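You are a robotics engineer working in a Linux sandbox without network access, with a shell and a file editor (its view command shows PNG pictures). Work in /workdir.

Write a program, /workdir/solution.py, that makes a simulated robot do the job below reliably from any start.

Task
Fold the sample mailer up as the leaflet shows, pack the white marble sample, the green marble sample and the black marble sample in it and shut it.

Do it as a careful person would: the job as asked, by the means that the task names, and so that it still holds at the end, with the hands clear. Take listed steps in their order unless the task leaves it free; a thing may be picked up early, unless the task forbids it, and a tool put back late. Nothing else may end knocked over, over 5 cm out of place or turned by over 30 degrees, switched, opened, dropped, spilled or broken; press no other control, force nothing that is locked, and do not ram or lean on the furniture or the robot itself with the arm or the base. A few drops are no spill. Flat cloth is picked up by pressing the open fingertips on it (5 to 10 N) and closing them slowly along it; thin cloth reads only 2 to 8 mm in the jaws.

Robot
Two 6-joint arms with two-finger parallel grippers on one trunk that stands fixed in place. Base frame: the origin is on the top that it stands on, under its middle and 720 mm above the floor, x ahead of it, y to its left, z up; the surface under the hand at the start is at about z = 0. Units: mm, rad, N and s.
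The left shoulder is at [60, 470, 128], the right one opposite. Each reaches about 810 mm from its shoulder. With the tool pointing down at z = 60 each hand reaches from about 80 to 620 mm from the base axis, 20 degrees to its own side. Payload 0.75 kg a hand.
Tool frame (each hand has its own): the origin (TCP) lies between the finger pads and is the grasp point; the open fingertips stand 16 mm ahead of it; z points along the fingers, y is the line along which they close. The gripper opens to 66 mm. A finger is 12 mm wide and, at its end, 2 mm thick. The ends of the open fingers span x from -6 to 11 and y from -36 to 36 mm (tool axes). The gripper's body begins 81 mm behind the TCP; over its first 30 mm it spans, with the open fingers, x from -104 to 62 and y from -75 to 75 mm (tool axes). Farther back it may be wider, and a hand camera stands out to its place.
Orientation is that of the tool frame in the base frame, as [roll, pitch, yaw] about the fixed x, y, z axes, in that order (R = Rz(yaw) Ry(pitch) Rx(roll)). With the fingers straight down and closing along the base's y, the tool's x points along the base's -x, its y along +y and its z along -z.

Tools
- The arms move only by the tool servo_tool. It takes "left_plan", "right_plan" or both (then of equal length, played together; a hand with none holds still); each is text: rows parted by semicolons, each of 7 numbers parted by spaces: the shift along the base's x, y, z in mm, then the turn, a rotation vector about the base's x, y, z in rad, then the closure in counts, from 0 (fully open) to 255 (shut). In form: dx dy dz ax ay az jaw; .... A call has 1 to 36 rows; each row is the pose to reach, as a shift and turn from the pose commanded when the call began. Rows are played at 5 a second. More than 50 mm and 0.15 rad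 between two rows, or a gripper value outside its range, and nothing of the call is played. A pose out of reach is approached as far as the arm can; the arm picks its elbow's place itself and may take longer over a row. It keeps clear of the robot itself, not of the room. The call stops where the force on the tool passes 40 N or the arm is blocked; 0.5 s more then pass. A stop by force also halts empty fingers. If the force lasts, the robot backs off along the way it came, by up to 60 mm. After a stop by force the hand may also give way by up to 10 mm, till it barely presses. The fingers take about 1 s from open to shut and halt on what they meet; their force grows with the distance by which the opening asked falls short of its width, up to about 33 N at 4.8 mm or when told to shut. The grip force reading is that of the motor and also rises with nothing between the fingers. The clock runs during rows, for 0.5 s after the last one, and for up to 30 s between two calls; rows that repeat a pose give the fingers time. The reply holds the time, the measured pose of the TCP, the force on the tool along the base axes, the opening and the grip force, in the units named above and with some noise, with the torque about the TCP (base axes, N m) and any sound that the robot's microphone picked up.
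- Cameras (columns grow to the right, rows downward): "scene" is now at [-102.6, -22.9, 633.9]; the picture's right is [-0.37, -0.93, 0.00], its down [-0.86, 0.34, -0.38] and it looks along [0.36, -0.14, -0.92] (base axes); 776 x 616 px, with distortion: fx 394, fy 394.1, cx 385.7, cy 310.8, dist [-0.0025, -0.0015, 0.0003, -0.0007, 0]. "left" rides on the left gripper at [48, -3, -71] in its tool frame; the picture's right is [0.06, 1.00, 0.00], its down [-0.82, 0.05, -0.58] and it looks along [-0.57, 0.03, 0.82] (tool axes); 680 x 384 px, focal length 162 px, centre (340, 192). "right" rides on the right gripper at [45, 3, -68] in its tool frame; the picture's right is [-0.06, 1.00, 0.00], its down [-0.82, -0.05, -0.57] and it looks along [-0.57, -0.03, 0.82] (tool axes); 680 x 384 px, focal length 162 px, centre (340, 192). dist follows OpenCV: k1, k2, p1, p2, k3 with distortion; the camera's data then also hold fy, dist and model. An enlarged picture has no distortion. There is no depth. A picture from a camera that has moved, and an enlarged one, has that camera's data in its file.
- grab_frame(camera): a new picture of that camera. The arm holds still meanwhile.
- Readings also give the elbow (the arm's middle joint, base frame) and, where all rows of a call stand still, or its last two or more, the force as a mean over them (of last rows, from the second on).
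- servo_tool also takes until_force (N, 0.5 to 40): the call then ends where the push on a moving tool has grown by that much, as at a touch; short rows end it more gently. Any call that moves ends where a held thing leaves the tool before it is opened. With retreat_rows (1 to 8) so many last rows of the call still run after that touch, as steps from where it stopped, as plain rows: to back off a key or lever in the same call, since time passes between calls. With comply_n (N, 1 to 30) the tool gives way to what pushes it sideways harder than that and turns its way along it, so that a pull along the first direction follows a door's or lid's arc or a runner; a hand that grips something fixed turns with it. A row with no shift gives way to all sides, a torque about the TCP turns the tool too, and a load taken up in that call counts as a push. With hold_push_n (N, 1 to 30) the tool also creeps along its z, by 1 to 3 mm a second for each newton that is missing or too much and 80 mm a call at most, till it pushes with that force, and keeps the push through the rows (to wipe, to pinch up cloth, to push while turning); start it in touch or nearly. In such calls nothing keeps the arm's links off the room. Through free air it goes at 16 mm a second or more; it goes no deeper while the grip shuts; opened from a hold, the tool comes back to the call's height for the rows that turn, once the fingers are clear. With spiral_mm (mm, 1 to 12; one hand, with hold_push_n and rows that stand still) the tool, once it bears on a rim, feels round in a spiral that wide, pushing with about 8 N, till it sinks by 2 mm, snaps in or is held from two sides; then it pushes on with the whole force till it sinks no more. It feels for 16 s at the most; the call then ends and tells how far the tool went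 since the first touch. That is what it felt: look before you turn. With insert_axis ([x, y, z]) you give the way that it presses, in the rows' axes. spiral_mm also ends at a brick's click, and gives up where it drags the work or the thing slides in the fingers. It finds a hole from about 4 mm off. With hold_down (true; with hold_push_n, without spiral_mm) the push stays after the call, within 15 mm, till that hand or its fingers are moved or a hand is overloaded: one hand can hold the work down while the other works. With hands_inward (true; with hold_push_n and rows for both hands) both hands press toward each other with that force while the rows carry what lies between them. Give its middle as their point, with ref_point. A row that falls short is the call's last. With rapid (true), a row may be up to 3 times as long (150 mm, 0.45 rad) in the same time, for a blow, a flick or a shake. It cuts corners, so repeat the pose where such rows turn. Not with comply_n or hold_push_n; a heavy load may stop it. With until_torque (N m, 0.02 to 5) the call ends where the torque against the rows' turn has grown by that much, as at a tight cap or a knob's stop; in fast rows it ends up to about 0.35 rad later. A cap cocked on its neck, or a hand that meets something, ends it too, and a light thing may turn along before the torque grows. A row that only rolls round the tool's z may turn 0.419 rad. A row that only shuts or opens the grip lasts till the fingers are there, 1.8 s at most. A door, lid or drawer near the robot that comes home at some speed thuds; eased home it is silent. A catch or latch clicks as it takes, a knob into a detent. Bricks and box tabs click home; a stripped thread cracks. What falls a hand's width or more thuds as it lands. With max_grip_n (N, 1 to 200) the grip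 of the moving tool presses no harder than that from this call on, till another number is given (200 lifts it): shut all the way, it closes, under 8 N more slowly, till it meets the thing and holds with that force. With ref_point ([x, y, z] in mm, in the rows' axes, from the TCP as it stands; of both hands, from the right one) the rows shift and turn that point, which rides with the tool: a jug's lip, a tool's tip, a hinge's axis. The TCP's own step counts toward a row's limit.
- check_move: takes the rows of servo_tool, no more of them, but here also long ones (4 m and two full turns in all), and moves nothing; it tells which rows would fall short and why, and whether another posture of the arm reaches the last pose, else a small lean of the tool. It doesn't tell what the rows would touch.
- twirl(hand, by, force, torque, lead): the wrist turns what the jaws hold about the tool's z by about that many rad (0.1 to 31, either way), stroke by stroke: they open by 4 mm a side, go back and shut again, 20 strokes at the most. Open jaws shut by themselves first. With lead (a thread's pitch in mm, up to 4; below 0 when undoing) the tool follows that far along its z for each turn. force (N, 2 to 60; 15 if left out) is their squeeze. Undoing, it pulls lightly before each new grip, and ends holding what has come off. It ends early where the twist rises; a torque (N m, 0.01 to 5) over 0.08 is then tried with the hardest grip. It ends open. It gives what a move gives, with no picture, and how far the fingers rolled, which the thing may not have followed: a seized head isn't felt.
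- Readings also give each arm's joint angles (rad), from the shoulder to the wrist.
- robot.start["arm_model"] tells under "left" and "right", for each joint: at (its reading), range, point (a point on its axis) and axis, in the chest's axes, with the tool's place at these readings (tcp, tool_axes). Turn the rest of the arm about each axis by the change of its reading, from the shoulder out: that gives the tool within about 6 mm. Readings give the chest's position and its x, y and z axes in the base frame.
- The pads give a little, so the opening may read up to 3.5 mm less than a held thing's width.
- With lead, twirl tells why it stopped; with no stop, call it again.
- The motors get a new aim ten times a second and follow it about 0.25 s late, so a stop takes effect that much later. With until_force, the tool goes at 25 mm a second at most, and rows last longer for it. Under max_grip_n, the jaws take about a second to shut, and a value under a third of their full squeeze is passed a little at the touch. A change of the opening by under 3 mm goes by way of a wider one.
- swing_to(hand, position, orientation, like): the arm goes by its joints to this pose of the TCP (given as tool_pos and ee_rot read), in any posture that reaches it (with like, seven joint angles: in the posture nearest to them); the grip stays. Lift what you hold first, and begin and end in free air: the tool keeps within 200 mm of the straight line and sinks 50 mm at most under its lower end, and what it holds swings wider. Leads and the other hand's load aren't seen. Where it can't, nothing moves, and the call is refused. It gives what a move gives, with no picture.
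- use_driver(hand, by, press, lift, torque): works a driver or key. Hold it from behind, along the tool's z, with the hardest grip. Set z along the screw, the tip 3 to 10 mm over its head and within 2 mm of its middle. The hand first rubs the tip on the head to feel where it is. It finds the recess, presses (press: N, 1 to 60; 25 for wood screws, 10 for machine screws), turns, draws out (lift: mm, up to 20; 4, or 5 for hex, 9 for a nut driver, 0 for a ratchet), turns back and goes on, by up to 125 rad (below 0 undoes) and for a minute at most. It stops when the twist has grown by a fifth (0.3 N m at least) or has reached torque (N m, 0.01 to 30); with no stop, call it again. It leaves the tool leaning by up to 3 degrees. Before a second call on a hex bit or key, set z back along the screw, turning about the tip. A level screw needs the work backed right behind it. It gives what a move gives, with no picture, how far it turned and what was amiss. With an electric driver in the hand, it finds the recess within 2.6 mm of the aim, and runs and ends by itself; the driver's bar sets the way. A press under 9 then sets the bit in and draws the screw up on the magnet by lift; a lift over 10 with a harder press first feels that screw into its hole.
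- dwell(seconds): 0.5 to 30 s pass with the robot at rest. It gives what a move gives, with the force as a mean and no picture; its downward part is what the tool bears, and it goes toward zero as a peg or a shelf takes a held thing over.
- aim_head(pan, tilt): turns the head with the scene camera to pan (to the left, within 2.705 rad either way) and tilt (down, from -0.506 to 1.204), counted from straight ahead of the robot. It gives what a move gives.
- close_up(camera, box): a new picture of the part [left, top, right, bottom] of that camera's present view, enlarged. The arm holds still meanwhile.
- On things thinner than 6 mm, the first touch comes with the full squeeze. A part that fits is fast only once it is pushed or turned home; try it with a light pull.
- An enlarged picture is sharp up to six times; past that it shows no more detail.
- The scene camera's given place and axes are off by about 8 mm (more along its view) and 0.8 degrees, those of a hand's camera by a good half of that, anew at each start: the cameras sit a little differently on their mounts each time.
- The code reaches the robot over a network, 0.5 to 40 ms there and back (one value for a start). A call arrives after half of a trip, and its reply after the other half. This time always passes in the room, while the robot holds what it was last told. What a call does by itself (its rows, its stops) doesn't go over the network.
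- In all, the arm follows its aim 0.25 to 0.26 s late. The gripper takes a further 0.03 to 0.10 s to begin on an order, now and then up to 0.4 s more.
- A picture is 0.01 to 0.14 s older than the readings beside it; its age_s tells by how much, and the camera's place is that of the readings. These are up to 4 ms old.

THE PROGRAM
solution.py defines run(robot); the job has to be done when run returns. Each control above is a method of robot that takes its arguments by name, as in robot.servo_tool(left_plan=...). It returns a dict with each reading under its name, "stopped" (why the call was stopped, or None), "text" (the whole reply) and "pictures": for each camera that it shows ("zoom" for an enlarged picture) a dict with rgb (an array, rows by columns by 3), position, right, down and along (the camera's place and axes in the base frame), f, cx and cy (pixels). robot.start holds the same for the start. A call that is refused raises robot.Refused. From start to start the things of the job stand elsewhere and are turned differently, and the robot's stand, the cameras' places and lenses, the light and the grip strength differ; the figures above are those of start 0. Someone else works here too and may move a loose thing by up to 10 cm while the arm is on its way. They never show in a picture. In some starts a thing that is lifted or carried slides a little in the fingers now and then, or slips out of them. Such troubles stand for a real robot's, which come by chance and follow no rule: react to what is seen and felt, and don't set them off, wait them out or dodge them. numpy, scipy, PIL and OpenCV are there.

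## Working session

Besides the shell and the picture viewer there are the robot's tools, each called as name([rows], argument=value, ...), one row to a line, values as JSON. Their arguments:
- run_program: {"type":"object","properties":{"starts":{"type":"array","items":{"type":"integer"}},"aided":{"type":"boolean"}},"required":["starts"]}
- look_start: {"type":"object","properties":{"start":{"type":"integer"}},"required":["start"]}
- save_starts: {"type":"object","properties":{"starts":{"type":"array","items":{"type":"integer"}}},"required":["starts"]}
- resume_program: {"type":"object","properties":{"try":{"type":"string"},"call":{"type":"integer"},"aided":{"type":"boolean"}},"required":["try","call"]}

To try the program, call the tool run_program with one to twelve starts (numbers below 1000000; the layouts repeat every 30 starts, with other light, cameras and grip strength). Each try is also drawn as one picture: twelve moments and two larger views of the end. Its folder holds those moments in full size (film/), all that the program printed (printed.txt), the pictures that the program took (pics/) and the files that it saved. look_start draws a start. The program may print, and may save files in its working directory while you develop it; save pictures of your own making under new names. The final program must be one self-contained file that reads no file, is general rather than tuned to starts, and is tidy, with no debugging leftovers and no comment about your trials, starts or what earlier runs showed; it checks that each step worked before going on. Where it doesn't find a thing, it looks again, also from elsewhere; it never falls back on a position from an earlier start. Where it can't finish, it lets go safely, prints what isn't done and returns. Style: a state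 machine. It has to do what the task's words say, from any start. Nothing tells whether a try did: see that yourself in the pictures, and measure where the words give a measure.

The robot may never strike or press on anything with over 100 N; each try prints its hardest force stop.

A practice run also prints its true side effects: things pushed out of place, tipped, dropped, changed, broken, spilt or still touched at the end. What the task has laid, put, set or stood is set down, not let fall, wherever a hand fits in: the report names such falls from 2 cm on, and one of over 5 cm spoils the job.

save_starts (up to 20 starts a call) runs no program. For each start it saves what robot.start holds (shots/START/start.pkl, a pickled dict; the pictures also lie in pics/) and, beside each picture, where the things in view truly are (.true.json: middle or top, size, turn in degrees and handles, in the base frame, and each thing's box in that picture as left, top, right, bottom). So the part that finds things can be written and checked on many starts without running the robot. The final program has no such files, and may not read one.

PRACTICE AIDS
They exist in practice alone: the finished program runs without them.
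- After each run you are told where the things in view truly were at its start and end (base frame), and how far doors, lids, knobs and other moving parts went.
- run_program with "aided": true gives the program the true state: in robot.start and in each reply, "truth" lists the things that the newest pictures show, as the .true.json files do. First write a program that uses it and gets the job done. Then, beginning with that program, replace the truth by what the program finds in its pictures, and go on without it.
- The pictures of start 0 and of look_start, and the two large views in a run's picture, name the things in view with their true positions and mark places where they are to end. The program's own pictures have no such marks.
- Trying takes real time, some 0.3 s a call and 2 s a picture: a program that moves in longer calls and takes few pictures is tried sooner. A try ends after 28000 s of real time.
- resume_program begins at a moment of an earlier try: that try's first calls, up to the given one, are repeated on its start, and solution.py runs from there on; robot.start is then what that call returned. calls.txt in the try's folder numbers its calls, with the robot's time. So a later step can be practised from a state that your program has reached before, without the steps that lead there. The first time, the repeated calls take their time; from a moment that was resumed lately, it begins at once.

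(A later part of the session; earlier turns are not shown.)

```bash
cd /workdir; ls -la src dev | head -100; wc -l src/*.py dev/x_*.py; cat src/a_base.py
```

```text
dev:
total 55420
drwxr-xr-x 2 agent agent     4096 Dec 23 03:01 .
drwxr-xr-x 9 agent agent     4096 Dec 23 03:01 ..
-rw-r--r-- 1 agent agent 28234830 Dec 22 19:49 014_start18.pkl
-rw-r--r-- 1 agent agent 28234830 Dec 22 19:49 014_start28.pkl
-rwxr-xr-x 1 agent agent      135 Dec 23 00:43 D
-rwxr-xr-x 1 agent agent      246 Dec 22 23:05 L
-rw-r--r-- 1 agent agent    17327 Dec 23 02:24 a_base.py
-rw-r--r-- 1 agent agent     9631 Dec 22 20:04 b_vision.py
-rw-r--r-- 1 agent agent     6948 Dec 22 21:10 c_model.py
-rw-r--r-- 1 agent agent     1074 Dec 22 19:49 cal1.py
-rw-r--r-- 1 agent agent     1850 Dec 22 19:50 cal2.py
-rw-r--r-- 1 agent agent      596 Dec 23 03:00 chroma.py
-rw-r--r-- 1 agent agent     3838 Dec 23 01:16 dbg.py
-rw-r--r-- 1 agent agent     3809 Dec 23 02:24 dry.py
-rw-r--r-- 1 agent agent     1027 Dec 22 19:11 e1.py
-rw-r--r-- 1 agent agent     1369 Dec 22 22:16 e10.py
-rw-r--r-- 1 agent agent     1313 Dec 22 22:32 e11.py
-rw-r--r-- 1 agent agent     1720 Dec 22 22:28 e12.py
-rw-r--r-- 1 agent agent      623 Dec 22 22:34 e13.py
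-rw-r--r-- 1 agent agent     1100 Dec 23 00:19 e14.py
-rw-r--r-- 1 agent agent     1367 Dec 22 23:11 e15.py
-rw-r--r-- 1 agent agent     1804 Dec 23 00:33 e16.py
-rw-r--r-- 1 agent agent     2090 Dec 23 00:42 e17.py
-rw-r--r-- 1 agent agent      867 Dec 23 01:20 e18.py
-rw-r--r-- 1 agent agent      890 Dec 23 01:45 e19.py
-rw-r--r-- 1 agent agent      900 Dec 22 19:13 e2.py
-rw-r--r-- 1 agent agent      362 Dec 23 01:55 e20.py
-rw-r--r-- 1 agent agent      253 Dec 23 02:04 e21.py
-rw-r--r-- 1 agent agent      818 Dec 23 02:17 e22.py
-rw-r--r-- 1 agent agent      264 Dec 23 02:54 e23.py
-rw-r--r-- 1 agent agent     1246 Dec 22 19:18 e3.py
-rw-r--r-- 1 agent agent      799 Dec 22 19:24 e4.py
-rw-r--r-- 1 agent agent     1026 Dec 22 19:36 e5.py
-rw-r--r-- 1 agent agent      978 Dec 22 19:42 e6.py
-rw-r--r-- 1 agent agent      845 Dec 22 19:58 e7.py
-rw-r--r-- 1 agent agent     1676 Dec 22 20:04 e8.py
-rw-r--r-- 1 agent agent     1587 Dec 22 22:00 e9.py
-rw-r--r-- 1 agent agent     1154 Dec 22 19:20 fr.py
-rw-r--r-- 1 agent agent      880 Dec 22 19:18 geo.py
-rw-r--r-- 1 agent agent     1089 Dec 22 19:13 kin.py
-rw-r--r-- 1 agent agent      783 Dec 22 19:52 kp.py
-rw-r--r-- 1 agent agent      584 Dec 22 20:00 kp2.py
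-rw-r--r-- 1 agent agent     1120 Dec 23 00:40 kp3.py
-rw-r--r-- 1 agent agent     3799 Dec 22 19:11 lib0.py
-rw-r--r-- 1 agent agent     7684 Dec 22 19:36 lib1.py
-rwxr-xr-x 1 agent agent       55 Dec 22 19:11 mk.sh
-rw-r--r-- 1 agent agent      622 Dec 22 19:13 mont.py
-rw-r--r-- 1 agent agent      733 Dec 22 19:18 rect.py
-rw-r--r-- 1 agent agent     1301 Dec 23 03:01 t_find.py
-rw-r--r-- 1 agent agent     4075 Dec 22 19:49 vis0.py
-rw-r--r-- 1 agent agent    10452 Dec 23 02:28 x_fold.py
-rw-r--r-- 1 agent agent    20681 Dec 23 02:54 x_lid.py
-rw-r--r-- 1 agent agent     4169 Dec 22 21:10 x_prep.py

src:
total 52
drwxr-xr-x 2 agent agent  4096 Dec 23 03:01 .
drwxr-xr-x 9 agent agent  4096 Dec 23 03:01 ..
-rw-r--r-- 1 agent agent 17327 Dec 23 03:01 a_base.py
-rw-r--r-- 1 agent agent  5172 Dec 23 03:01 b_shape.py
-rw-r--r-- 1 agent agent  7038 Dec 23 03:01 c_cameras.py
-rw-r--r-- 1 agent agent  7435 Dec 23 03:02 d_seeing.py
  378 src/a_base.py
  109 src/b_shape.py
  137 src/c_cameras.py
  145 src/d_seeing.py
  135 dev/x_fold.py
  227 dev/x_lid.py
   58 dev/x_prep.py
 1189 total
"""Fold the sample mailer, pack the three marble samples in it and shut it.

Units are mm, N and, unless a name says otherwise, degrees. The mailer's frame has its origin under the
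middle of the base panel, with u toward the lid, v to the left and z up.
"""
import re

import cv2
import numpy as np
from scipy.spatial.transform import Rotation

HANDS = ('left', 'right')
SIDE = {'left': 1, 'right': -1}
OTHER = {'left': 'right', 'right': 'left'}
DOWN = np.diag([-1., 1., -1.])
OPEN, SHUT = 66., 0.
TIP_AHEAD, WRIST_BEHIND = 16., 216.
SLIDING_FRICTION = .55


class Failed(Exception):
    """A step did not work."""


# ---------------------------------------------------------------- geometry

def vec(*values):
    return np.array(values, float)


def turn(rotvec):
    return cv2.Rodrigues(np.asarray(rotvec, float))[0]


def turn_of(matrix):
    return Rotation.from_matrix(matrix).as_rotvec()


def rot_x(angle):
    return turn([np.radians(angle), 0, 0])


def rot_y(angle):
    return turn([0, np.radians(angle), 0])


def rot_z(angle):
    return turn([0, 0, np.radians(angle)])


def cos(angle):
    return np.cos(np.radians(angle))


def sin(angle):
    return np.sin(np.radians(angle))


def wrap(angle, period=360):
    return (angle + period / 2) % period - period / 2


def norm(vector):
    return float(np.linalg.norm(vector))


def leaning(lean, toward, roll=0):
    """Tool axes whose fingers point down and, by `lean`, toward the heading `toward`.

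    With no roll the fingers close in the plane of the lean.
    """
    return rot_z(toward) @ rot_y(-lean) @ rot_z(roll + 90) @ DOWN


class Frame:
    """A place on the table."""

    def __init__(self, x=0., y=0., yaw=0.):
        self.x, self.y, self.yaw = x, y, yaw
        self.origin, self.axes = vec(x, y, 0), rot_z(yaw)

    def world(self, points):
        return np.asarray(points, float) @ self.axes.T + self.origin

    def local(self, points):
        return (np.asarray(points, float) - self.origin) @ self.axes

    def moved(self, step):
        return Frame(self.x + step[0], self.y + step[1], self.yaw + step[2])


# ---------------------------------------------------------------- arms

class Pose:
    """Where the point between the fingertips is to be, the opening, and the force it is to put forth."""

    def __init__(self, at=None, axes=None, gap=None, push=(0, 0, 0)):
        self.at = None if at is None else np.array(at, float)
        self.axes, self.gap, self.push = axes, gap, np.array(push, float)

    def after(self, last, frame):
        return Pose(last.at if self.at is None else frame.world(self.at),
                    last.axes if self.axes is None else frame.axes @ self.axes,
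                    last.gap if self.gap is None else self.gap, frame.axes @ self.push)

    def toward(self, goal, share):
        return Pose(self.at + share * (goal.at - self.at),
                    turn(share * turn_of(goal.axes @ self.axes.T)) @ self.axes,
                    self.gap + share * (goal.gap - self.gap), self.push + share * (goal.push - self.push))


class Arm:
    """An arm's kinematics, its calibration and what it was last told."""
    JOINTS = [0, 1, 3, 4, 5, 6]
    STIFFNESS = vec(72, 200, 130, 40, 110, 10)

    def __init__(self, hand, start):
        model, chest = start['arm_model'][hand], vec(0, 0, 128)
        self.hand = hand
        self.zero = np.array(model['at'])[self.JOINTS]
        self.range = np.array(model['range'])[self.JOINTS]
        self.points = np.array(model['point'])[self.JOINTS] + chest
        self.shafts = np.array(model['axis'])[self.JOINTS]
        self.shafts /= np.linalg.norm(self.shafts, axis=1)[:, None]
        self.tcp = np.array(model['tcp']) + chest
        self.tool = Rotation.from_matrix(np.array(model['tool_axes']).T).as_matrix()
        self.joint_error, self.shift, self.mount = np.zeros(6), np.zeros(3), np.zeros(6)
        self.heading = np.zeros(6)
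        self.read(start)
        self.rebase(self.gap)

    def read(self, reply):
        key = self.hand + '_'
        self.read_at = vec(*reply[key + 'tool_pos'])
        self.read_axes = Rotation.from_euler('xyz', reply[key + 'ee_rot']).as_matrix()
        self.joints = np.array(reply[key + 'joint angles'])[self.JOINTS]
        self.force, self.torque = vec(*reply[key + 'contact_force']), vec(*reply[key + 'ft_torque'])
        self.gap = reply[key + 'finger_gap']
        self.correct()

    def correct(self):
        """Work out where the fingertips truly are."""
        at, axes, _ = self.forward(self.joints)
        true_at, true_axes, _ = self.forward(self.joints + self.joint_error)
        self.axes = true_axes @ axes.T @ self.read_axes
        self.at = self.read_at + true_at - at + self.shift + TIP_AHEAD * self.axes[:, 2]

    def rebase(self, gap):
        """Take the measured pose as the commanded one, as the robot does after a stop."""
        self.told = self.read_at, self.read_axes
        self.goal = Pose(self.at, self.axes, gap)
        self.bias = np.zeros(6)
        self.unsure = True

    def forward(self, joints):
        axes, offset, points, shafts = np.eye(3), np.zeros(3), [], []
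        for point, shaft, angle in zip(self.points, self.shafts, joints - self.zero):
            points.append(axes @ point + offset)
            shafts.append(axes @ shaft)
            step = turn(shaft * angle)
            offset = axes @ (point - step @ point) + offset
            axes = axes @ step
        at, shafts = axes @ self.tcp + offset, np.array(shafts)
        return at, axes @ self.tool, np.vstack([np.cross(shafts, at - np.array(points)).T, shafts.T])

    def inverse(self, at, axes, joints):
        joints = np.array(joints)
        for _ in range(40):
            now, now_axes, jacobian = self.forward(joints)
            miss = np.r_[at - now, 200 * cv2.Rodrigues(axes @ now_axes.T)[0].ravel()]
            jacobian[3:] *= 200
            step = np.linalg.solve(jacobian.T @ jacobian + 10 * np.eye(6), jacobian.T @ miss)
            size = np.abs(step).max()
            joints += step * min(1, .3 / max(size, 1e-9))
            if size < 2e-5:
                break
        return joints

    def joints_for(self, pose, near):
        """The joint readings at which the fingertips are truly at the pose."""
        at = pose.at - TIP_AHEAD * pose.axes[:, 2] - self.shift
        return self.inverse(at, pose.axes, near + self.joint_error) - self.joint_error

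    def lag(self, joints, heading, push):
        """How far the joints stay behind their aim from weight, friction and a push at the tips."""
        _, axes, jacobian = self.forward(joints)
        lever = -(jacobian[2] + np.cross(jacobian[3:].T, -130 * axes[:, 2])[:, 2])
        rising = vec(-4, .024 * lever[1] - 5.2, 2, .1 * lever[3] - 4, .1 * lever[4] - 2.6, -5)
        falling = vec(4, .086 * lever[1] - 6.9, .029 * lever[2] + 8.8, .1 * lever[3] + 4, .1 * lever[4] + 3, 5)
        torque = jacobian[:3].T @ push + jacobian[3:].T @ np.cross(TIP_AHEAD * axes[:, 2], push)
        return ((rising + falling + heading * (rising - falling)) / 2 - torque / self.STIFFNESS) * 1e-3

    def aims(self, poses):
        """The poses to command so that the fingertips pass through the given ones."""
        joints = rest = self.inverse(self.read_at, self.read_axes, self.joints)
        aims = []
        for pose in poses:
            joints = self.joints_for(pose, joints)
            moving = np.abs(joints - rest) > .0012
            self.heading = np.where(moving, np.sign(joints - rest), self.heading)
            rest = np.where(moving, joints, rest)
            aims.append(self.forward(joints - self.lag(joints, self.heading, pose.push) + self.bias)[:2])
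        return aims

    def posture(self, pose):
        """The joint readings for a pose, with the wrist bent down and no joint wound past half a turn."""
        wrist = pose.at - WRIST_BEHIND * pose.axes[:, 2] - self.shift
        reach = wrist - self.points[0]
        joints = vec(np.arctan2(reach[1], reach[0]) * self.shafts[0, 2], 0, 1.5, 0, 0, 0)
        for _ in range(15):
            at, axes, jacobian = self.forward(joints)
            lever = (TIP_AHEAD - WRIST_BEHIND) * axes[:, 2]
            slopes = jacobian[:3, :3] + np.cross(jacobian[3:, :3].T, lever).T
            joints[:3] += np.clip(np.linalg.lstsq(slopes, wrist - at - lever, rcond=1e-2)[0], -.25, .25)
        basis = np.c_[jacobian[3:, 3:5], np.cross(*jacobian[3:, 3:5].T)]
        joints[3:] = Rotation.from_matrix(basis.T @ pose.axes @ axes.T @ basis).as_euler('XYX')
        return joints - self.joint_error

    def miss(self):
        """How far each joint is from its goal."""
        now = self.inverse(self.read_at, self.read_axes, self.joints)
        return self.joints_for(self.goal, now) - now

    def reckon_told(self):
        """In free air, recover the commanded pose from the measured one."""
        now = self.inverse(self.read_at, self.read_axes, self.joints)
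        self.told = self.forward(now - self.lag(now, self.heading, np.zeros(3)))[:2]
        self.unsure = False

    def after_stop(self):
        """Recover the commanded pose from the measured one and the load on the joints."""
        now = self.inverse(self.read_at, self.read_axes, self.joints)
        self.told = self.forward(now - self.lag(now, np.zeros(6), -self.force))[:2]
        self.bias, self.unsure = np.zeros(6), True


class Body:
    """The robot's two arms, moved in the calibrated frame."""
    MAX_ROWS = 28

    def __init__(self, robot):
        self.robot = robot
        self.arms = {hand: Arm(hand, robot.start) for hand in HANDS}
        self.heard, self.slips = '', 0

    def call(self, control, **arguments):
        reply = getattr(self.robot, control)(**arguments)
        if 'left_tool_pos' in reply:
            for arm in self.arms.values():
                arm.read(reply)
        self.heard += str(reply.get('heard') or '')
        return reply

    def swing(self, hand, at, axes):
        """Go by the joints through free air; this also fixes the commanded pose."""
        arm = self.arms[hand]
        pose = Pose(at, axes, arm.goal.gap)
        tcp = pose.at - TIP_AHEAD * axes[:, 2]
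        reply = self.call('swing_to', hand=hand, position=list(tcp),
                          orientation=list(Rotation.from_matrix(axes).as_euler('xyz')))
        arm.rebase(pose.gap)
        if not reply['stopped']:
            arm.told, arm.goal, arm.unsure = (tcp, axes), pose, False

    def move(self, frame=Frame(), step=35, turn_step=5.5, linger=0, options=None, **paths):
        """Take one hand or both through poses given in the frame. False if the robot stopped on the way."""
        paths = {hand: path if isinstance(path, list) else [path] for hand, path in paths.items()}
        rows = {hand: [] for hand in paths}
        last = {hand: self.arms[hand].goal for hand in paths}
        for poses in zip(*paths.values()):
            goals = {hand: pose.after(last[hand], frame) for hand, pose in zip(paths, poses)}
            count = max(max(norm(goal.at - last[hand].at) / step,
                            np.degrees(norm(turn_of(goal.axes @ last[hand].axes.T))) / turn_step,
                            norm(goal.push - last[hand].push) / 5) for hand, goal in goals.items())
            count = max(1, int(np.ceil(count - 1e-6)))
            for hand, goal in goals.items():
                rows[hand] += [last[hand].toward(goal, (k + 1) / count) for k in range(count)]
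            last = goals
        rows = {hand: poses + [poses[-1]] * linger for hand, poses in rows.items()}
        total, self.slips = len(next(iter(rows.values()))), 0
        return all(self.play({hand: poses[k:k + self.MAX_ROWS] for hand, poses in rows.items()}, options or {})
                   for k in range(0, total, self.MAX_ROWS))

    def play(self, rows, options):
        """Play rows of poses in one call. A stop for a lost touch is noted, and the rest is played then."""
        aims = {hand: [self.arms[hand].told] + self.arms[hand].aims(poses) for hand, poses in rows.items()}
        plans, sources = {hand + '_plan': [] for hand in rows}, []
        for k in range(len(next(iter(rows.values())))):
            steps = {hand: (aim[k + 1][0] - aim[k][0], turn_of(aim[k + 1][1] @ aim[k][1].T)) for hand, aim in aims.items()}
            parts = 1 + int(max(max(norm(shift) / 48, norm(twist) / .14) for shift, twist in steps.values()))
            sources += [k] * parts
            for hand, (shift, twist) in steps.items():
                (at, axes), (from_at, from_axes) = aims[hand][0], aims[hand][k]
                for share in np.arange(1, parts + 1) / parts:
                    row = *(from_at + share * shift - at), *turn_of(turn(share * twist) @ from_axes @ axes.T)
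                    plans[hand + '_plan'].append(' '.join('%.4f' % x for x in row)
                                                 + ' %d' % round(255 * np.clip(1 - rows[hand][k].gap / OPEN, 0, 1)))
        reply = self.call('servo_tool', **{key: '; '.join(plan) for key, plan in plans.items()}, **options)
        for hand, poses in rows.items():
            self.arms[hand].told, self.arms[hand].goal = aims[hand][-1], poses[-1]
        if not reply['stopped']:
            short = [hand for hand in rows if hand + ' hand out of reach' in reply['text']]
            for hand in short:
                self.arms[hand].after_stop()
            return not short
        for arm in self.arms.values():
            arm.after_stop()
        row = re.search(r'stopped in row (\d+)', reply['text'])
        if 'left the tool' in reply['text'] and row and self.slips < 3:
            self.slips += 1
            rest = {hand: poses[sources[min(int(row[1]), len(sources)) - 1]:] for hand, poses in rows.items()}
            count = len(next(iter(rest.values())))
            return self.play({hand: rest.get(hand, [arm.goal] * count) for hand, arm in self.arms.items()}, options)
        for arm in self.arms.values():
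            arm.goal = Pose(arm.at, arm.axes, arm.goal.gap if arm.goal.gap < 1 and arm.gap < 40 else arm.gap)
        return False

    def route(self, hand, frame, pose, height):
        """The way to a pose over the given height, with the wrist's joints turning evenly."""
        arm = self.arms[hand]
        goal = pose.after(arm.goal, frame)
        ends = [Pose((*end.at[:2], max(end.at[2], height)), end.axes) for end in (arm.goal, goal)]
        first, last = arm.joints_for(ends[0], arm.joints), arm.posture(ends[1])
        way = [Pose(ends[0].at)]
        for share in np.linspace(0, 1, 7)[1:]:
            axes = arm.forward(first + share * (last - first) + arm.joint_error)[1]
            way.append(Pose(ends[0].at + share * (ends[1].at - ends[0].at), axes, goal.gap))
        return way + [Pose(goal.at, goal.axes)]

    def travel(self, frame=Frame(), height=0, **poses):
        """Take one hand or both through free air to poses given in the frame."""
        done = self.move(step=45, turn_step=7, **{hand: self.route(hand, frame, pose, height) for hand, pose in poses.items()})
        self.settle(*poses)
        return done

    def bear(self, force, **places):
        """Slide to places on the table while pressing down, at whatever height the fingertips have met it."""
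        paths = {}
        for hand, place in places.items():
            arm = self.arms[hand]
            way = vec(*(place - arm.goal.at)[:2], 0)
            push = force * (SLIDING_FRICTION * way / max(norm(way), 3) - vec(0, 0, 1))
            paths[hand] = [Pose(vec(*arm.goal.at[:2], arm.at[2]) + share * way, push=push) for share in (.2, 1)]
        return self.move(step=12, **paths)

    def touch_down(self, *hands, force=8.):
        """Sink until the fingertips bear on something. False if they meet nothing within 30 mm."""
        arms = [self.arms[hand] for hand in hands]
        tops = [arm.at[2] for arm in arms]
        while all(top - arm.at[2] < 30 for top, arm in zip(tops, arms)):
            before = [arm.at[2] for arm in arms]
            self.move(**{arm.hand: Pose((*arm.goal.at[:2], arm.at[2] - 1), push=(0, 0, -force)) for arm in arms})
            if all(height - arm.at[2] < .4 and arm.force[2] > 3 for height, arm in zip(before, arms)):
                return True
            for height, arm in zip(before, arms):
                if height - arm.at[2] < .4 and arm.force[2] <= 3:
                    arm.bias += arm.miss()
        return False

    def settle(self, *hands, within=1.2):
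        """In free air, take out what the joints' friction has left of the way."""
        for attempt in range(3):
            off = [hand for hand in hands if norm(self.arms[hand].at - self.arms[hand].goal.at) > within]
            for hand in hands:
                arm = self.arms[hand]
                if arm.unsure or (hand in off and norm(arm.at - arm.goal.at) > 4):
                    arm.reckon_told()
                    arm.bias = np.zeros(6)
                elif hand in off and attempt:
                    arm.bias += .7 * arm.miss()
            if not off:
                break
            self.move(**{hand: Pose() for hand in off})
        for hand in hands:
            self.arms[hand].bias = np.zeros(6)

    def picture(self, camera):
        return self.call('grab_frame', camera=camera)['pictures'][camera]
```

```bash
cd /workdir; cat src/b_shape.py src/c_cameras.py
```

```text
# ---------------------------------------------------------------- the mailer's shape

CARD = 3.
WALL_U, WALL_V, LID_U, TUCK_U = 56.6, 88.3, 114.6, 224.2
EAR_V, WING_V, TOP_V, INNER_V, EDGE_V, FRONT_U = 85., 77., 146.3, 153.3, 210.5, -114.8
EAR = [(112.3, 85.8), (110.4, 113.4), (96.7, 138.4), (63.5, 138.4), (59.6, 134.3), (59.6, 85.8)]
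WING = [(217.3, 77.8), (200.3, 126.6), (163.7, 126.6), (148, 117), (138, 109.5), (129, 101.5), (122.5, 93),
        (118.5, 85), (117, 77.8)]
TUCK = [(275.3, 50.5), (273.5, 58.8), (268.8, 66), (261, 71), (252.5, 72.7), (TUCK_U, 72.7)]
INNER = [(53.5, INNER_V), (50.3, EDGE_V), (40.7, EDGE_V), (39, 213.3), (20.5, 213.3), (18.8, EDGE_V)]
FRONT = [(FRONT_U, 85.8), (FRONT_U, 10.8), (-109.5, 9.3), (-105.6, 5.4)]


def mirror_u(points):
    return [(-u, v) for u, v in points[::-1]]


def mirror_v(points):
    return [(u, -v) for u, v in points[::-1]]


def both_v(points):
    return points + mirror_v(points)


SIDE_FLAP = [(WALL_U, WALL_V), (58, 95), (58, 147.8), (53.8, 147.8)] + INNER
OUTLINE = np.array(both_v(TUCK + [(TUCK_U, 77.8)] + WING + [(LID_U, 77.8), (LID_U, 85.8)] + EAR + SIDE_FLAP
                          + mirror_u(SIDE_FLAP) + mirror_u(EAR) + FRONT))
SLOTS = [np.array([(a, c), (a, d), (b, d), (b, c)]) for a, b in ((17.8, 41.7), (-41.7, -17.8))
         for c, d in ((80, 84.7), (-84.7, -80))]


def rim(polygon, spacing, shortest=9., outward=1):
    """Points along a polygon's sides, with the sides' outward normals."""
    polygon = np.asarray(polygon, float)
    following = np.roll(polygon, -1, 0)
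    sense = outward * np.sign(np.sum(polygon[:, 0] * following[:, 1] - polygon[:, 1] * following[:, 0]))
    points, normals = [], []
    for a, b in zip(polygon, following):
        length = norm(b - a)
        if length >= shortest:
            along, count = (b - a) / length, max(1, int((length - 3) / spacing))
            points += [a + along * (1.5 + (k + .5) / count * (length - 3)) for k in range(count)]
            normals += [sense * vec(along[1], -along[0])] * count
    return np.array(points), np.array(normals)


def flat_edges():
    """Points and normals of the edges at which the flat blank shows against the table."""
    points, normals = rim(OUTLINE, 4)
    seen = (np.abs(np.abs(points[:, 0]) - 58.8) > 2) | (np.abs(points[:, 1]) > 140)
    parts = [(points[seen], normals[seen])] + [rim(slot, 4, 4, -1) for slot in SLOTS]
    points, normals = (np.vstack(part) for part in zip(*parts))
    return np.c_[points, np.full(len(points), CARD)], np.c_[normals, np.zeros(len(points))]


FLAT_EDGES = flat_edges()


def panel_table():
    """For each panel: its parent, a point of its crease, the way it points when flat, and its outline."""
    panels = {
        'base': (None, (0, 0), (1, 0), both_v([(WALL_U, WALL_V), (-WALL_U, WALL_V)])),
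        'front': ('base', (-WALL_U, 0), (-1, 0), both_v([(-WALL_U, 85.8), (FRONT_U, 85.8)])),
        'back': ('base', (WALL_U, 0), (1, 0), both_v([(LID_U, 85.8), (WALL_U, 85.8)])),
        'lid': ('back', (LID_U, 0), (1, 0), both_v([(TUCK_U, 77.8), (LID_U, 77.8)])),
        'tuck': ('lid', (TUCK_U, 0), (1, 0), both_v(TUCK))}
    for hand, side in SIDE.items():
        for name, parent, crease, outline in (
                ('front ear', 'front', EAR_V, mirror_u(EAR)), ('back ear', 'back', EAR_V, EAR),
                ('wing', 'lid', WING_V, WING),
                ('outer', 'base', WALL_V, [(58, WALL_V), (58, TOP_V), (-58, TOP_V), (-58, WALL_V)]),
                ('top', hand + ' outer', TOP_V, [(54, TOP_V), (54, INNER_V), (-54, INNER_V), (-54, TOP_V)]),
                ('inner', hand + ' top', INNER_V, INNER[:2] + mirror_u(INNER[:2]))):
            panels[hand + ' ' + name] = parent, (0, side * crease), (0, side), [(u, side * v) for u, v in outline]
    return panels


def slab(outline, height):
    return np.array([(u, v, z) for u, v in outline for z in (0, height)], float)


PANELS = panel_table()
SLABS = {name: slab(panel[3], CARD) for name, panel in PANELS.items()}
SAMPLE = slab([(35, 17.5), (35, -17.5), (-35, -17.5), (-35, 17.5)], 16)


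class Mailer:
    """The mailer's place and the angles of its creases."""

    def __init__(self, frame, angles=None):
        self.frame, self.angles = frame, dict(angles or dict.fromkeys(list(PANELS)[1:], 0.))

    def solids(self):
        """The corners of each panel in the table's frame."""
        placed = {'base': (self.frame.axes, self.frame.origin)}
        for name, angle in self.angles.items():
            parent, crease, way, _ = PANELS[name]
            axes, offset = placed[parent]
            step, pivot = turn(np.radians(angle) * vec(way[1], -way[0], 0)), vec(*crease, CARD / 2)
            placed[name] = axes @ step, axes @ (pivot - step @ pivot) + offset
        return [SLABS[name] @ axes.T + offset for name, (axes, offset) in placed.items()]

    def changed(self, names, step):
        """The mailer moved by the step's first three values, with the named creases turned by the others."""
        turned = {name: self.angles[name] + change for name, change in zip(names, step[3:])}
        return Mailer(self.frame.moved(step[:3]), {**self.angles, **turned})


# ---------------------------------------------------------------- pictures

class View:
    """A picture with the lens and the place of its camera."""

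    def __init__(self, picture, at=None, axes=None):
        self.picture, self.rgb = picture, picture['rgb']
        self.at = vec(*picture['position']) if at is None else at
        if axes is None:
            axes = Rotation.from_matrix(np.array([picture['right'], picture['down'], picture['along']]).T).as_matrix()
        self.axes = axes
        self.focal = vec(picture['f'], picture.get('fy', picture['f']))
        self.centre = vec(picture['cx'], picture['cy'])

    def pixels(self, points):
        seen = (np.asarray(points, float) - self.at) @ self.axes
        flat = seen[..., :2] / np.maximum(seen[..., 2:], 1e-3)
        if self.picture.get('dist') is not None:
            k1, k2, p1, p2, k3 = self.picture['dist']
            a, b, r = flat[..., :1], flat[..., 1:], np.minimum((flat ** 2).sum(-1, keepdims=True), 2.5)
            flat = flat * (1 + k1 * r + k2 * r ** 2 + k3 * r ** 3) + np.concatenate(
                [2 * p1 * a * b + p2 * (r + 2 * a * a), p1 * (r + 2 * b * b) + 2 * p2 * a * b], -1)
        return flat * self.focal + self.centre

    def inside(self, pixels, margin=3):
        return ((pixels > margin) & (pixels < vec(*self.rgb.shape[1::-1]) - margin)).all(-1)

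    def moved(self, step):
        """The same picture from a camera shifted (mm) and turned (mrad) by the step."""
        return View(self.picture, self.at + step[:3], turn(step[3:] * 1e-3) @ self.axes)

    def carried(self, old, new):
        """The same picture from a camera that stands to the new frame as this one does to the old."""
        return View(self.picture, new.world(old.local(self.at)), new.axes @ old.axes.T @ self.axes)


def sample(image, pixels):
    """The image's values at the pixels."""
    pixels = np.asarray(pixels, np.float32)
    grid = pixels.reshape(-1, pixels.shape[-2], 2) - .5
    values = cv2.remap(image, grid[..., 0], grid[..., 1], cv2.INTER_LINEAR, borderMode=cv2.BORDER_REPLICATE)
    return values.reshape(pixels.shape[:-1] + image.shape[2:])


def cardness(rgb):
    """High on the card, lower on the wooden table."""
    colours = rgb.astype(np.float32)
    return cv2.GaussianBlur(1.3 * colours[..., 1] - colours[..., 2], (0, 0), .7)


def edge_normals(view, points, normals, tangents):
    """Where edge points lie in the picture, with the edges' directions and outward normals there."""
    pixels = view.pixels(points)
    along = view.pixels(points + .5 * tangents) - pixels
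    along /= np.linalg.norm(along, axis=1)[:, None] + 1e-9
    across = np.c_[along[:, 1], -along[:, 0]]
    across *= np.sign(((view.pixels(points + .5 * normals) - pixels) * across).sum(1) + 1e-12)[:, None]
    return pixels, along, across


def peaks(response, offsets, reach):
    """For each row, the offset and the height of the strongest response near the middle."""
    best = np.clip((response * np.exp(-.5 * (offsets / (.9 * reach)) ** 2)).argmax(1), 1, len(offsets) - 2)
    before, top, after = (response[np.arange(len(best)), best + k] for k in (-1, 0, 1))
    fine = np.clip(.5 * (before - after) / np.minimum(before - 2 * top + after, -1e-6), -1, 1)
    return offsets[best] + .5 * fine, top


def place_camera(view, blank, reaches=(22, 12, 6, 3, 2, 2)):
    """Fit a camera's place to the flat blank's edges. Returns the view and how many edge points agree."""
    points, normals = blank.world(FLAT_EDGES[0]), FLAT_EDGES[1] @ blank.axes.T
    image = cardness(view.rgb)
    bright = view.rgb.max(-1)
    hidden = cv2.dilate((bright < .42 * np.percentile(bright, 90)).astype(np.uint8), np.ones((5, 5))).astype(np.float32)
    for reach in reaches:
        pixels, along, across = edge_normals(view, points, normals, np.cross(normals, [0, 0, 1.]))
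        offsets = np.arange(-reach - 1, reach + 1.01, .5)
        line = pixels[:, None] + offsets[:, None] * across[:, None]
        profile = sum(sample(image, line + k * along[:, None]) for k in (-1, 0, 1)) / 3
        offset, height = peaks(profile[:, :-4] - profile[:, 4:], offsets[2:-2], reach)
        found = pixels + offset[:, None] * across
        good = (view.inside(pixels) & ((points - view.at) @ view.axes[:, 2] > 20) & (height > 5)
                & (sample(hidden, found) < .01))
        if good.sum() < 20:
            return view, 0
        for k in range(6):
            now = view.pixels(points[good])
            miss = ((found[good] - now) * across[good]).sum(1)
            slopes = np.stack([((view.moved(.01 * unit).pixels(points[good]) - now) * across[good]).sum(1) / .01
                               for unit in np.eye(6)], 1)
            scale = max(.35, reach / 4 * .75 ** k)
            weighted = slopes.T / (1 + (miss / scale) ** 2) ** (2 if k else 1)
            view = view.moved(np.linalg.solve(weighted @ slopes + 1e-3 * scale ** 2 * np.eye(6), weighted @ miss))
    return view, int((np.abs(miss) < .7).sum())


def level_camera(view, blank, reaches):
    """Fit height and tilt of the camera, and the blank's place, taking the camera's x, y and heading as given."""
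    fitted, agree = place_camera(view, blank, reaches)
    yaw = np.degrees(turn_of(view.axes @ fitted.axes.T)[2])
    old, new = Frame(*fitted.at[:2]), Frame(*view.at[:2], yaw)
    return fitted.carried(old, new), Frame(*new.world(old.local(blank.origin))[:2], blank.yaw + yaw), agree


def hand_view(arm, picture):
    """A hand camera's picture at the camera's calibrated place."""
    given = View(picture)
    at, axes = (given.at - arm.read_at) @ arm.read_axes, arm.read_axes.T @ given.axes
    return View(picture, arm.at + arm.axes @ (at + arm.mount[:3] - vec(0, 0, TIP_AHEAD)),
                arm.axes @ turn(arm.mount[3:]) @ axes)


def sighting(arm, given, fitted):
    """The linear equations that one located picture gives for joint errors, arm shift and camera mount."""
    at, axes, jacobian = arm.forward(arm.joints)
    jacobian[:3] += np.cross(jacobian[3:].T, given.at - at).T
    zero = np.zeros((3, 3))
    slopes = np.hstack([jacobian, np.vstack([np.eye(3), zero]), np.block([[axes, zero], [zero, axes]])])
    weights = vec(1, 1, 1, 200, 200, 200)
    return slopes * weights[:, None], np.r_[fitted.at - given.at, turn_of(fitted.axes @ given.axes.T)] * weights


def calibrate(arm, sightings):
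    """Solve the sightings for the arm's errors. Returns the typical miss in mm."""
    slopes, seen = (np.concatenate(part) for part in zip(*sightings))
    spread = vec(.02, .02, .02, .03, .03, .03, 10, 10, 1.5, 3, 3, 3, .006, .006, .006)
    weights = np.ones(len(seen))
    for _ in range(6):
        weighted = slopes.T * weights
        errors = np.linalg.solve(weighted @ slopes + np.diag(.5 / spread ** 2), weighted @ seen)
        miss = seen - slopes @ errors
        weights = 1 / (1 + (miss / 1.2) ** 2)
    arm.joint_error, arm.shift, arm.mount = errors[:6], errors[6:9], errors[9:]
    arm.correct()
    return 1.48 * float(np.median(np.abs(miss)))
```

```bash
cd /workdir; cat src/d_seeing.py; cat dev/t_find.py
```

```text
# ---------------------------------------------------------------- finding things

class Chart:
    """A picture laid out on the table's plane, with x along its rows and y down its columns."""

    def __init__(self, view, low, high, scale, wood=None):
        self.eye, self.low, self.scale = view.at, vec(*low), scale
        x, y = np.meshgrid(*(np.arange(a, b, scale) for a, b in zip(low, high)))
        self.places = np.dstack([x, y, 0 * x])
        pixels = view.pixels(self.places)
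        self.seen = view.inside(pixels, 1) & ((self.places - view.at) @ view.axes[:, 2] > 10)
        self.rgb = sample(view.rgb.astype(np.float32), pixels)
        red, green, blue = cv2.split(cv2.GaussianBlur(np.log(self.rgb + 4), (0, 0), .8))
        tints = np.dstack([red - blue, green - (red + blue) / 2, red])
        self.wood = self.wood_among(tints[self.seen]) if wood is None else wood
        self.warmth, self.greenness, self.light = np.moveaxis(tints - self.wood, 2, 0).astype(np.float32)

    @staticmethod
    def wood_among(tints):
        """The commonest warm tint."""
        warm = tints[tints[:, 0] > np.percentile(tints[:, 0], 90) - .25]
        wood = np.median(warm[warm[:, 1] < np.median(warm[:, 1])], 0)
        for _ in range(4):
            wood = np.median(warm[(np.abs(warm - wood)[:, :2] < (.09, .035)).all(1)], 0)
        return wood

    def greyness(self):
        """From -1 on wood and card to 1 on grey, black, white or green things."""
        return np.clip((-self.warmth - .15) / .07 + np.maximum(-self.light - .5, 0) / .12, -1, 1) * self.seen

    def card(self):
        """From -1 on wood and on white things to 1 on card; 0 where the robot or a dark thing hides the table."""
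        card = np.clip((.35 * self.warmth + self.greenness - .052) / .03, -1, 1)
        grey = np.clip(self.greyness(), 0, 1)
        return (card * (1 - grey) - grey * (self.light > .15)).astype(np.float32) * self.seen

    def cells(self, points):
        """Where the points show in the chart."""
        flat = self.eye[:2] + (points[..., :2] - self.eye[:2]) * self.eye[2] / (self.eye[2] - points[..., 2:])
        return (flat - self.low) / self.scale

    def cover(self, solids):
        """The part of the chart that convex solids cover."""
        mask = np.zeros(self.seen.shape, np.uint8)
        for corners in solids:
            cv2.fillConvexPoly(mask, cv2.convexHull(np.round(16 * self.cells(corners)).astype(np.int32)), 1, shift=4)
        return mask

    def total(self, evidence, solids):
        """The evidence summed over what the solids cover, in square millimetres."""
        mask = self.cover(solids)
        return cv2.mean(evidence, mask)[0] * cv2.countNonZero(mask) * self.scale ** 2

    def sweep(self, evidence, solids, about):
        """For each cell, the evidence summed over what the solids would cover if `about` were moved there."""
        mask = self.cover(solids)
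        anchor = np.round(self.cells(about)).astype(int)
        left, top, width, height = cv2.boundingRect(np.vstack([cv2.findNonZero(mask)[:, 0], anchor]).astype(np.int32))
        return self.scale ** 2 * cv2.filter2D(evidence, -1, mask[top:top + height, left:left + width].astype(np.float32),
                                              anchor=(int(anchor[0] - left), int(anchor[1] - top)),
                                              borderType=cv2.BORDER_CONSTANT)


def climb(score, spread, rounds):
    """The step from zero at which the score is highest, found by an evolution strategy."""
    random = np.random.default_rng(0)
    step, scatter = np.zeros(len(spread)), np.diag(np.square(spread, dtype=float))
    for _ in range(rounds):
        tries = random.multivariate_normal(np.zeros(len(step)), scatter, 14)
        tries = np.vstack([tries, -tries])
        best = tries[np.argsort([-score(step + each) for each in tries])[:7]]
        step, scatter = step + best.mean(0), .68 * scatter + .32 * best.T @ best / len(best)
    return step


def search_mailer(chart, mailer, yaws):
    """The mailer, folded as it is, at the place in the whole chart that it fits best."""
    evidence, middle = chart.card(), chart.places.mean((0, 1))
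    best = -np.inf, None
    for yaw in yaws:
        sums = chart.sweep(evidence, Mailer(Frame(*middle[:2], yaw), mailer.angles).solids(), middle)
        cell = np.unravel_index(sums.argmax(), sums.shape)
        best = max(best, (sums[cell], Frame(*chart.places[cell][:2], yaw)), key=lambda found: found[0])
    return Mailer(best[1], mailer.angles)


def fit_mailer(chart, mailer, creases, spread=3.):
    """Fit the mailer's place and its creases, each named with the angles between which it may stand.

    Returns the mailer and the area of it that lies where the chart shows bare table.
    """
    evidence, names = chart.card(), list(creases)

    def score(step):
        return chart.total(evidence, mailer.changed(names, step).solids()) - 1.5 * np.abs(step[3:]).sum()

    for rounds in (10, 26):
        for k, (name, (low, high)) in enumerate(creases.items()):
            steps = np.outer(np.r_[0, np.arange(low, high + 1, 4) - mailer.angles[name]], np.eye(3 + len(names))[3 + k])
            mailer = mailer.changed(names, max(steps, key=score))
        mailer = mailer.changed(names, climb(score, [spread, spread, spread / 3] + [2.5] * len(names), rounds))
        spread = 1.5
    bare = (cv2.GaussianBlur(evidence, (0, 0), 1.5) < -.5) & (chart.greyness() < 0) & (chart.cover(mailer.solids()) > 0)
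    return mailer, cv2.countNonZero(cv2.erode(bare.astype(np.uint8), np.ones((3, 3)))) * chart.scale ** 2


def colour_of(chart, frame):
    """Which of the three samples lies at the frame."""
    mask = chart.cover([frame.world(SAMPLE * (.92, .85, 1))]) > 0
    if np.percentile(chart.greenness[mask], 65) > .085:
        return 'green'
    return 'white' if np.percentile(chart.light[mask], 30) > -.25 else 'black'


def find_samples(chart, count=8):
    """The things in the chart that have a sample's outline, best first, each as (fit, colour, frame).

    The fit is 1 for a grey outline with clear table all round it, and 0 where the two look alike.
    """
    evidence, middle = chart.greyness() + ~chart.seen * np.float32(.5), chart.places.mean((0, 1))
    halo = SAMPLE * (42 / 35, 24.5 / 17.5, 1)

    def contrast(measure, frame):
        inner, outer = (measure([frame.world(solid)]) for solid in (SAMPLE, halo))
        area, whole = (chart.cover([frame.world(solid)]).sum() * chart.scale ** 2 + 1e-6 for solid in (SAMPLE, halo))
        return (inner / area - (outer - inner) / (whole - area + 1e-6)) / 2

    def fit(frame):
        return contrast(lambda solids: chart.total(evidence, solids), frame)

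    yaws = np.arange(0, 180, 12)
    fits = np.array([contrast(lambda solids: chart.sweep(evidence, solids, middle), Frame(*middle[:2], yaw))
                     for yaw in yaws])
    best, found = fits.max(0), []
    for _ in range(count):
        cell = np.unravel_index(best.argmax(), best.shape)
        if best[cell] < .35:
            break
        best[np.linalg.norm(chart.places - chart.places[cell], axis=2) < 30] = 0
        frame = Frame(*chart.places[cell][:2], yaws[fits[:, cell[0], cell[1]].argmax()])
        frame = frame.moved(climb(lambda step: fit(frame.moved(step)), [3, 3, 5], 14))
        found.append((fit(frame), colour_of(chart, frame), frame))
    return sorted(found, key=lambda each: -each[0])
import pickle,json,glob,time,sys
for f in ('a_base','b_shape','c_cameras','d_seeing'): exec(open(f'/workdir/src/{f}.py').read())
np.set_printoptions(precision=2,suppress=True)
for s in (map(int,sys.argv[1:]) if sys.argv[1:] else range(30)):
    st=pickle.load(open(f'/workdir/shots/{s}/start.pkl','rb')); v=View(st['pictures']['scene']); T=json.load(open(f'/workdir/shots/{s}/pics/000_scene.true.json')); T=T if isinstance(T,list) else T['things']
    t0=time.time(); c=Chart(v,(-200,-620),(600,420),4); m=search_mailer(c,Mailer(Frame()),range(-180,180,8))
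    c2=Chart(v,m.frame.origin[:2]-300,m.frame.origin[:2]+300,1.5,c.wood); m,bad=fit_mailer(c2,m,{})
    t1=time.time(); c3=Chart(v,(-80,-300),(580,380),2,c.wood); S=find_samples(c3)
    M=[t for t in T if t['name']=='sample mailer']; M=M and vec(m.frame.x-M[0]['centre'][0],m.frame.y-M[0]['centre'][1],wrap(m.frame.yaw-M[0]['yaw']-90))
    TS=[t for t in T if t['name']=='marble sample']; o=[]
    for q,col,F in S:
        t=min(TS,key=lambda t:norm(vec(*t['centre'][:2])-F.origin[:2])); d=F.origin[:2]-t['centre'][:2]
        o.append('%s%.2f'%(col[0],q)+('(%.0f,%.0f,%.0f)'%(*d,wrap(F.yaw-t['yaw'],180)) if norm(d)<30 else '[%.0f,%.0f]'%(F.x,F.y)))
    print(s,c.wood,np.round(M,1),round(bad),' '.join(o),'%.1f %.1f'%(t1-t0,time.time()-t1))
```

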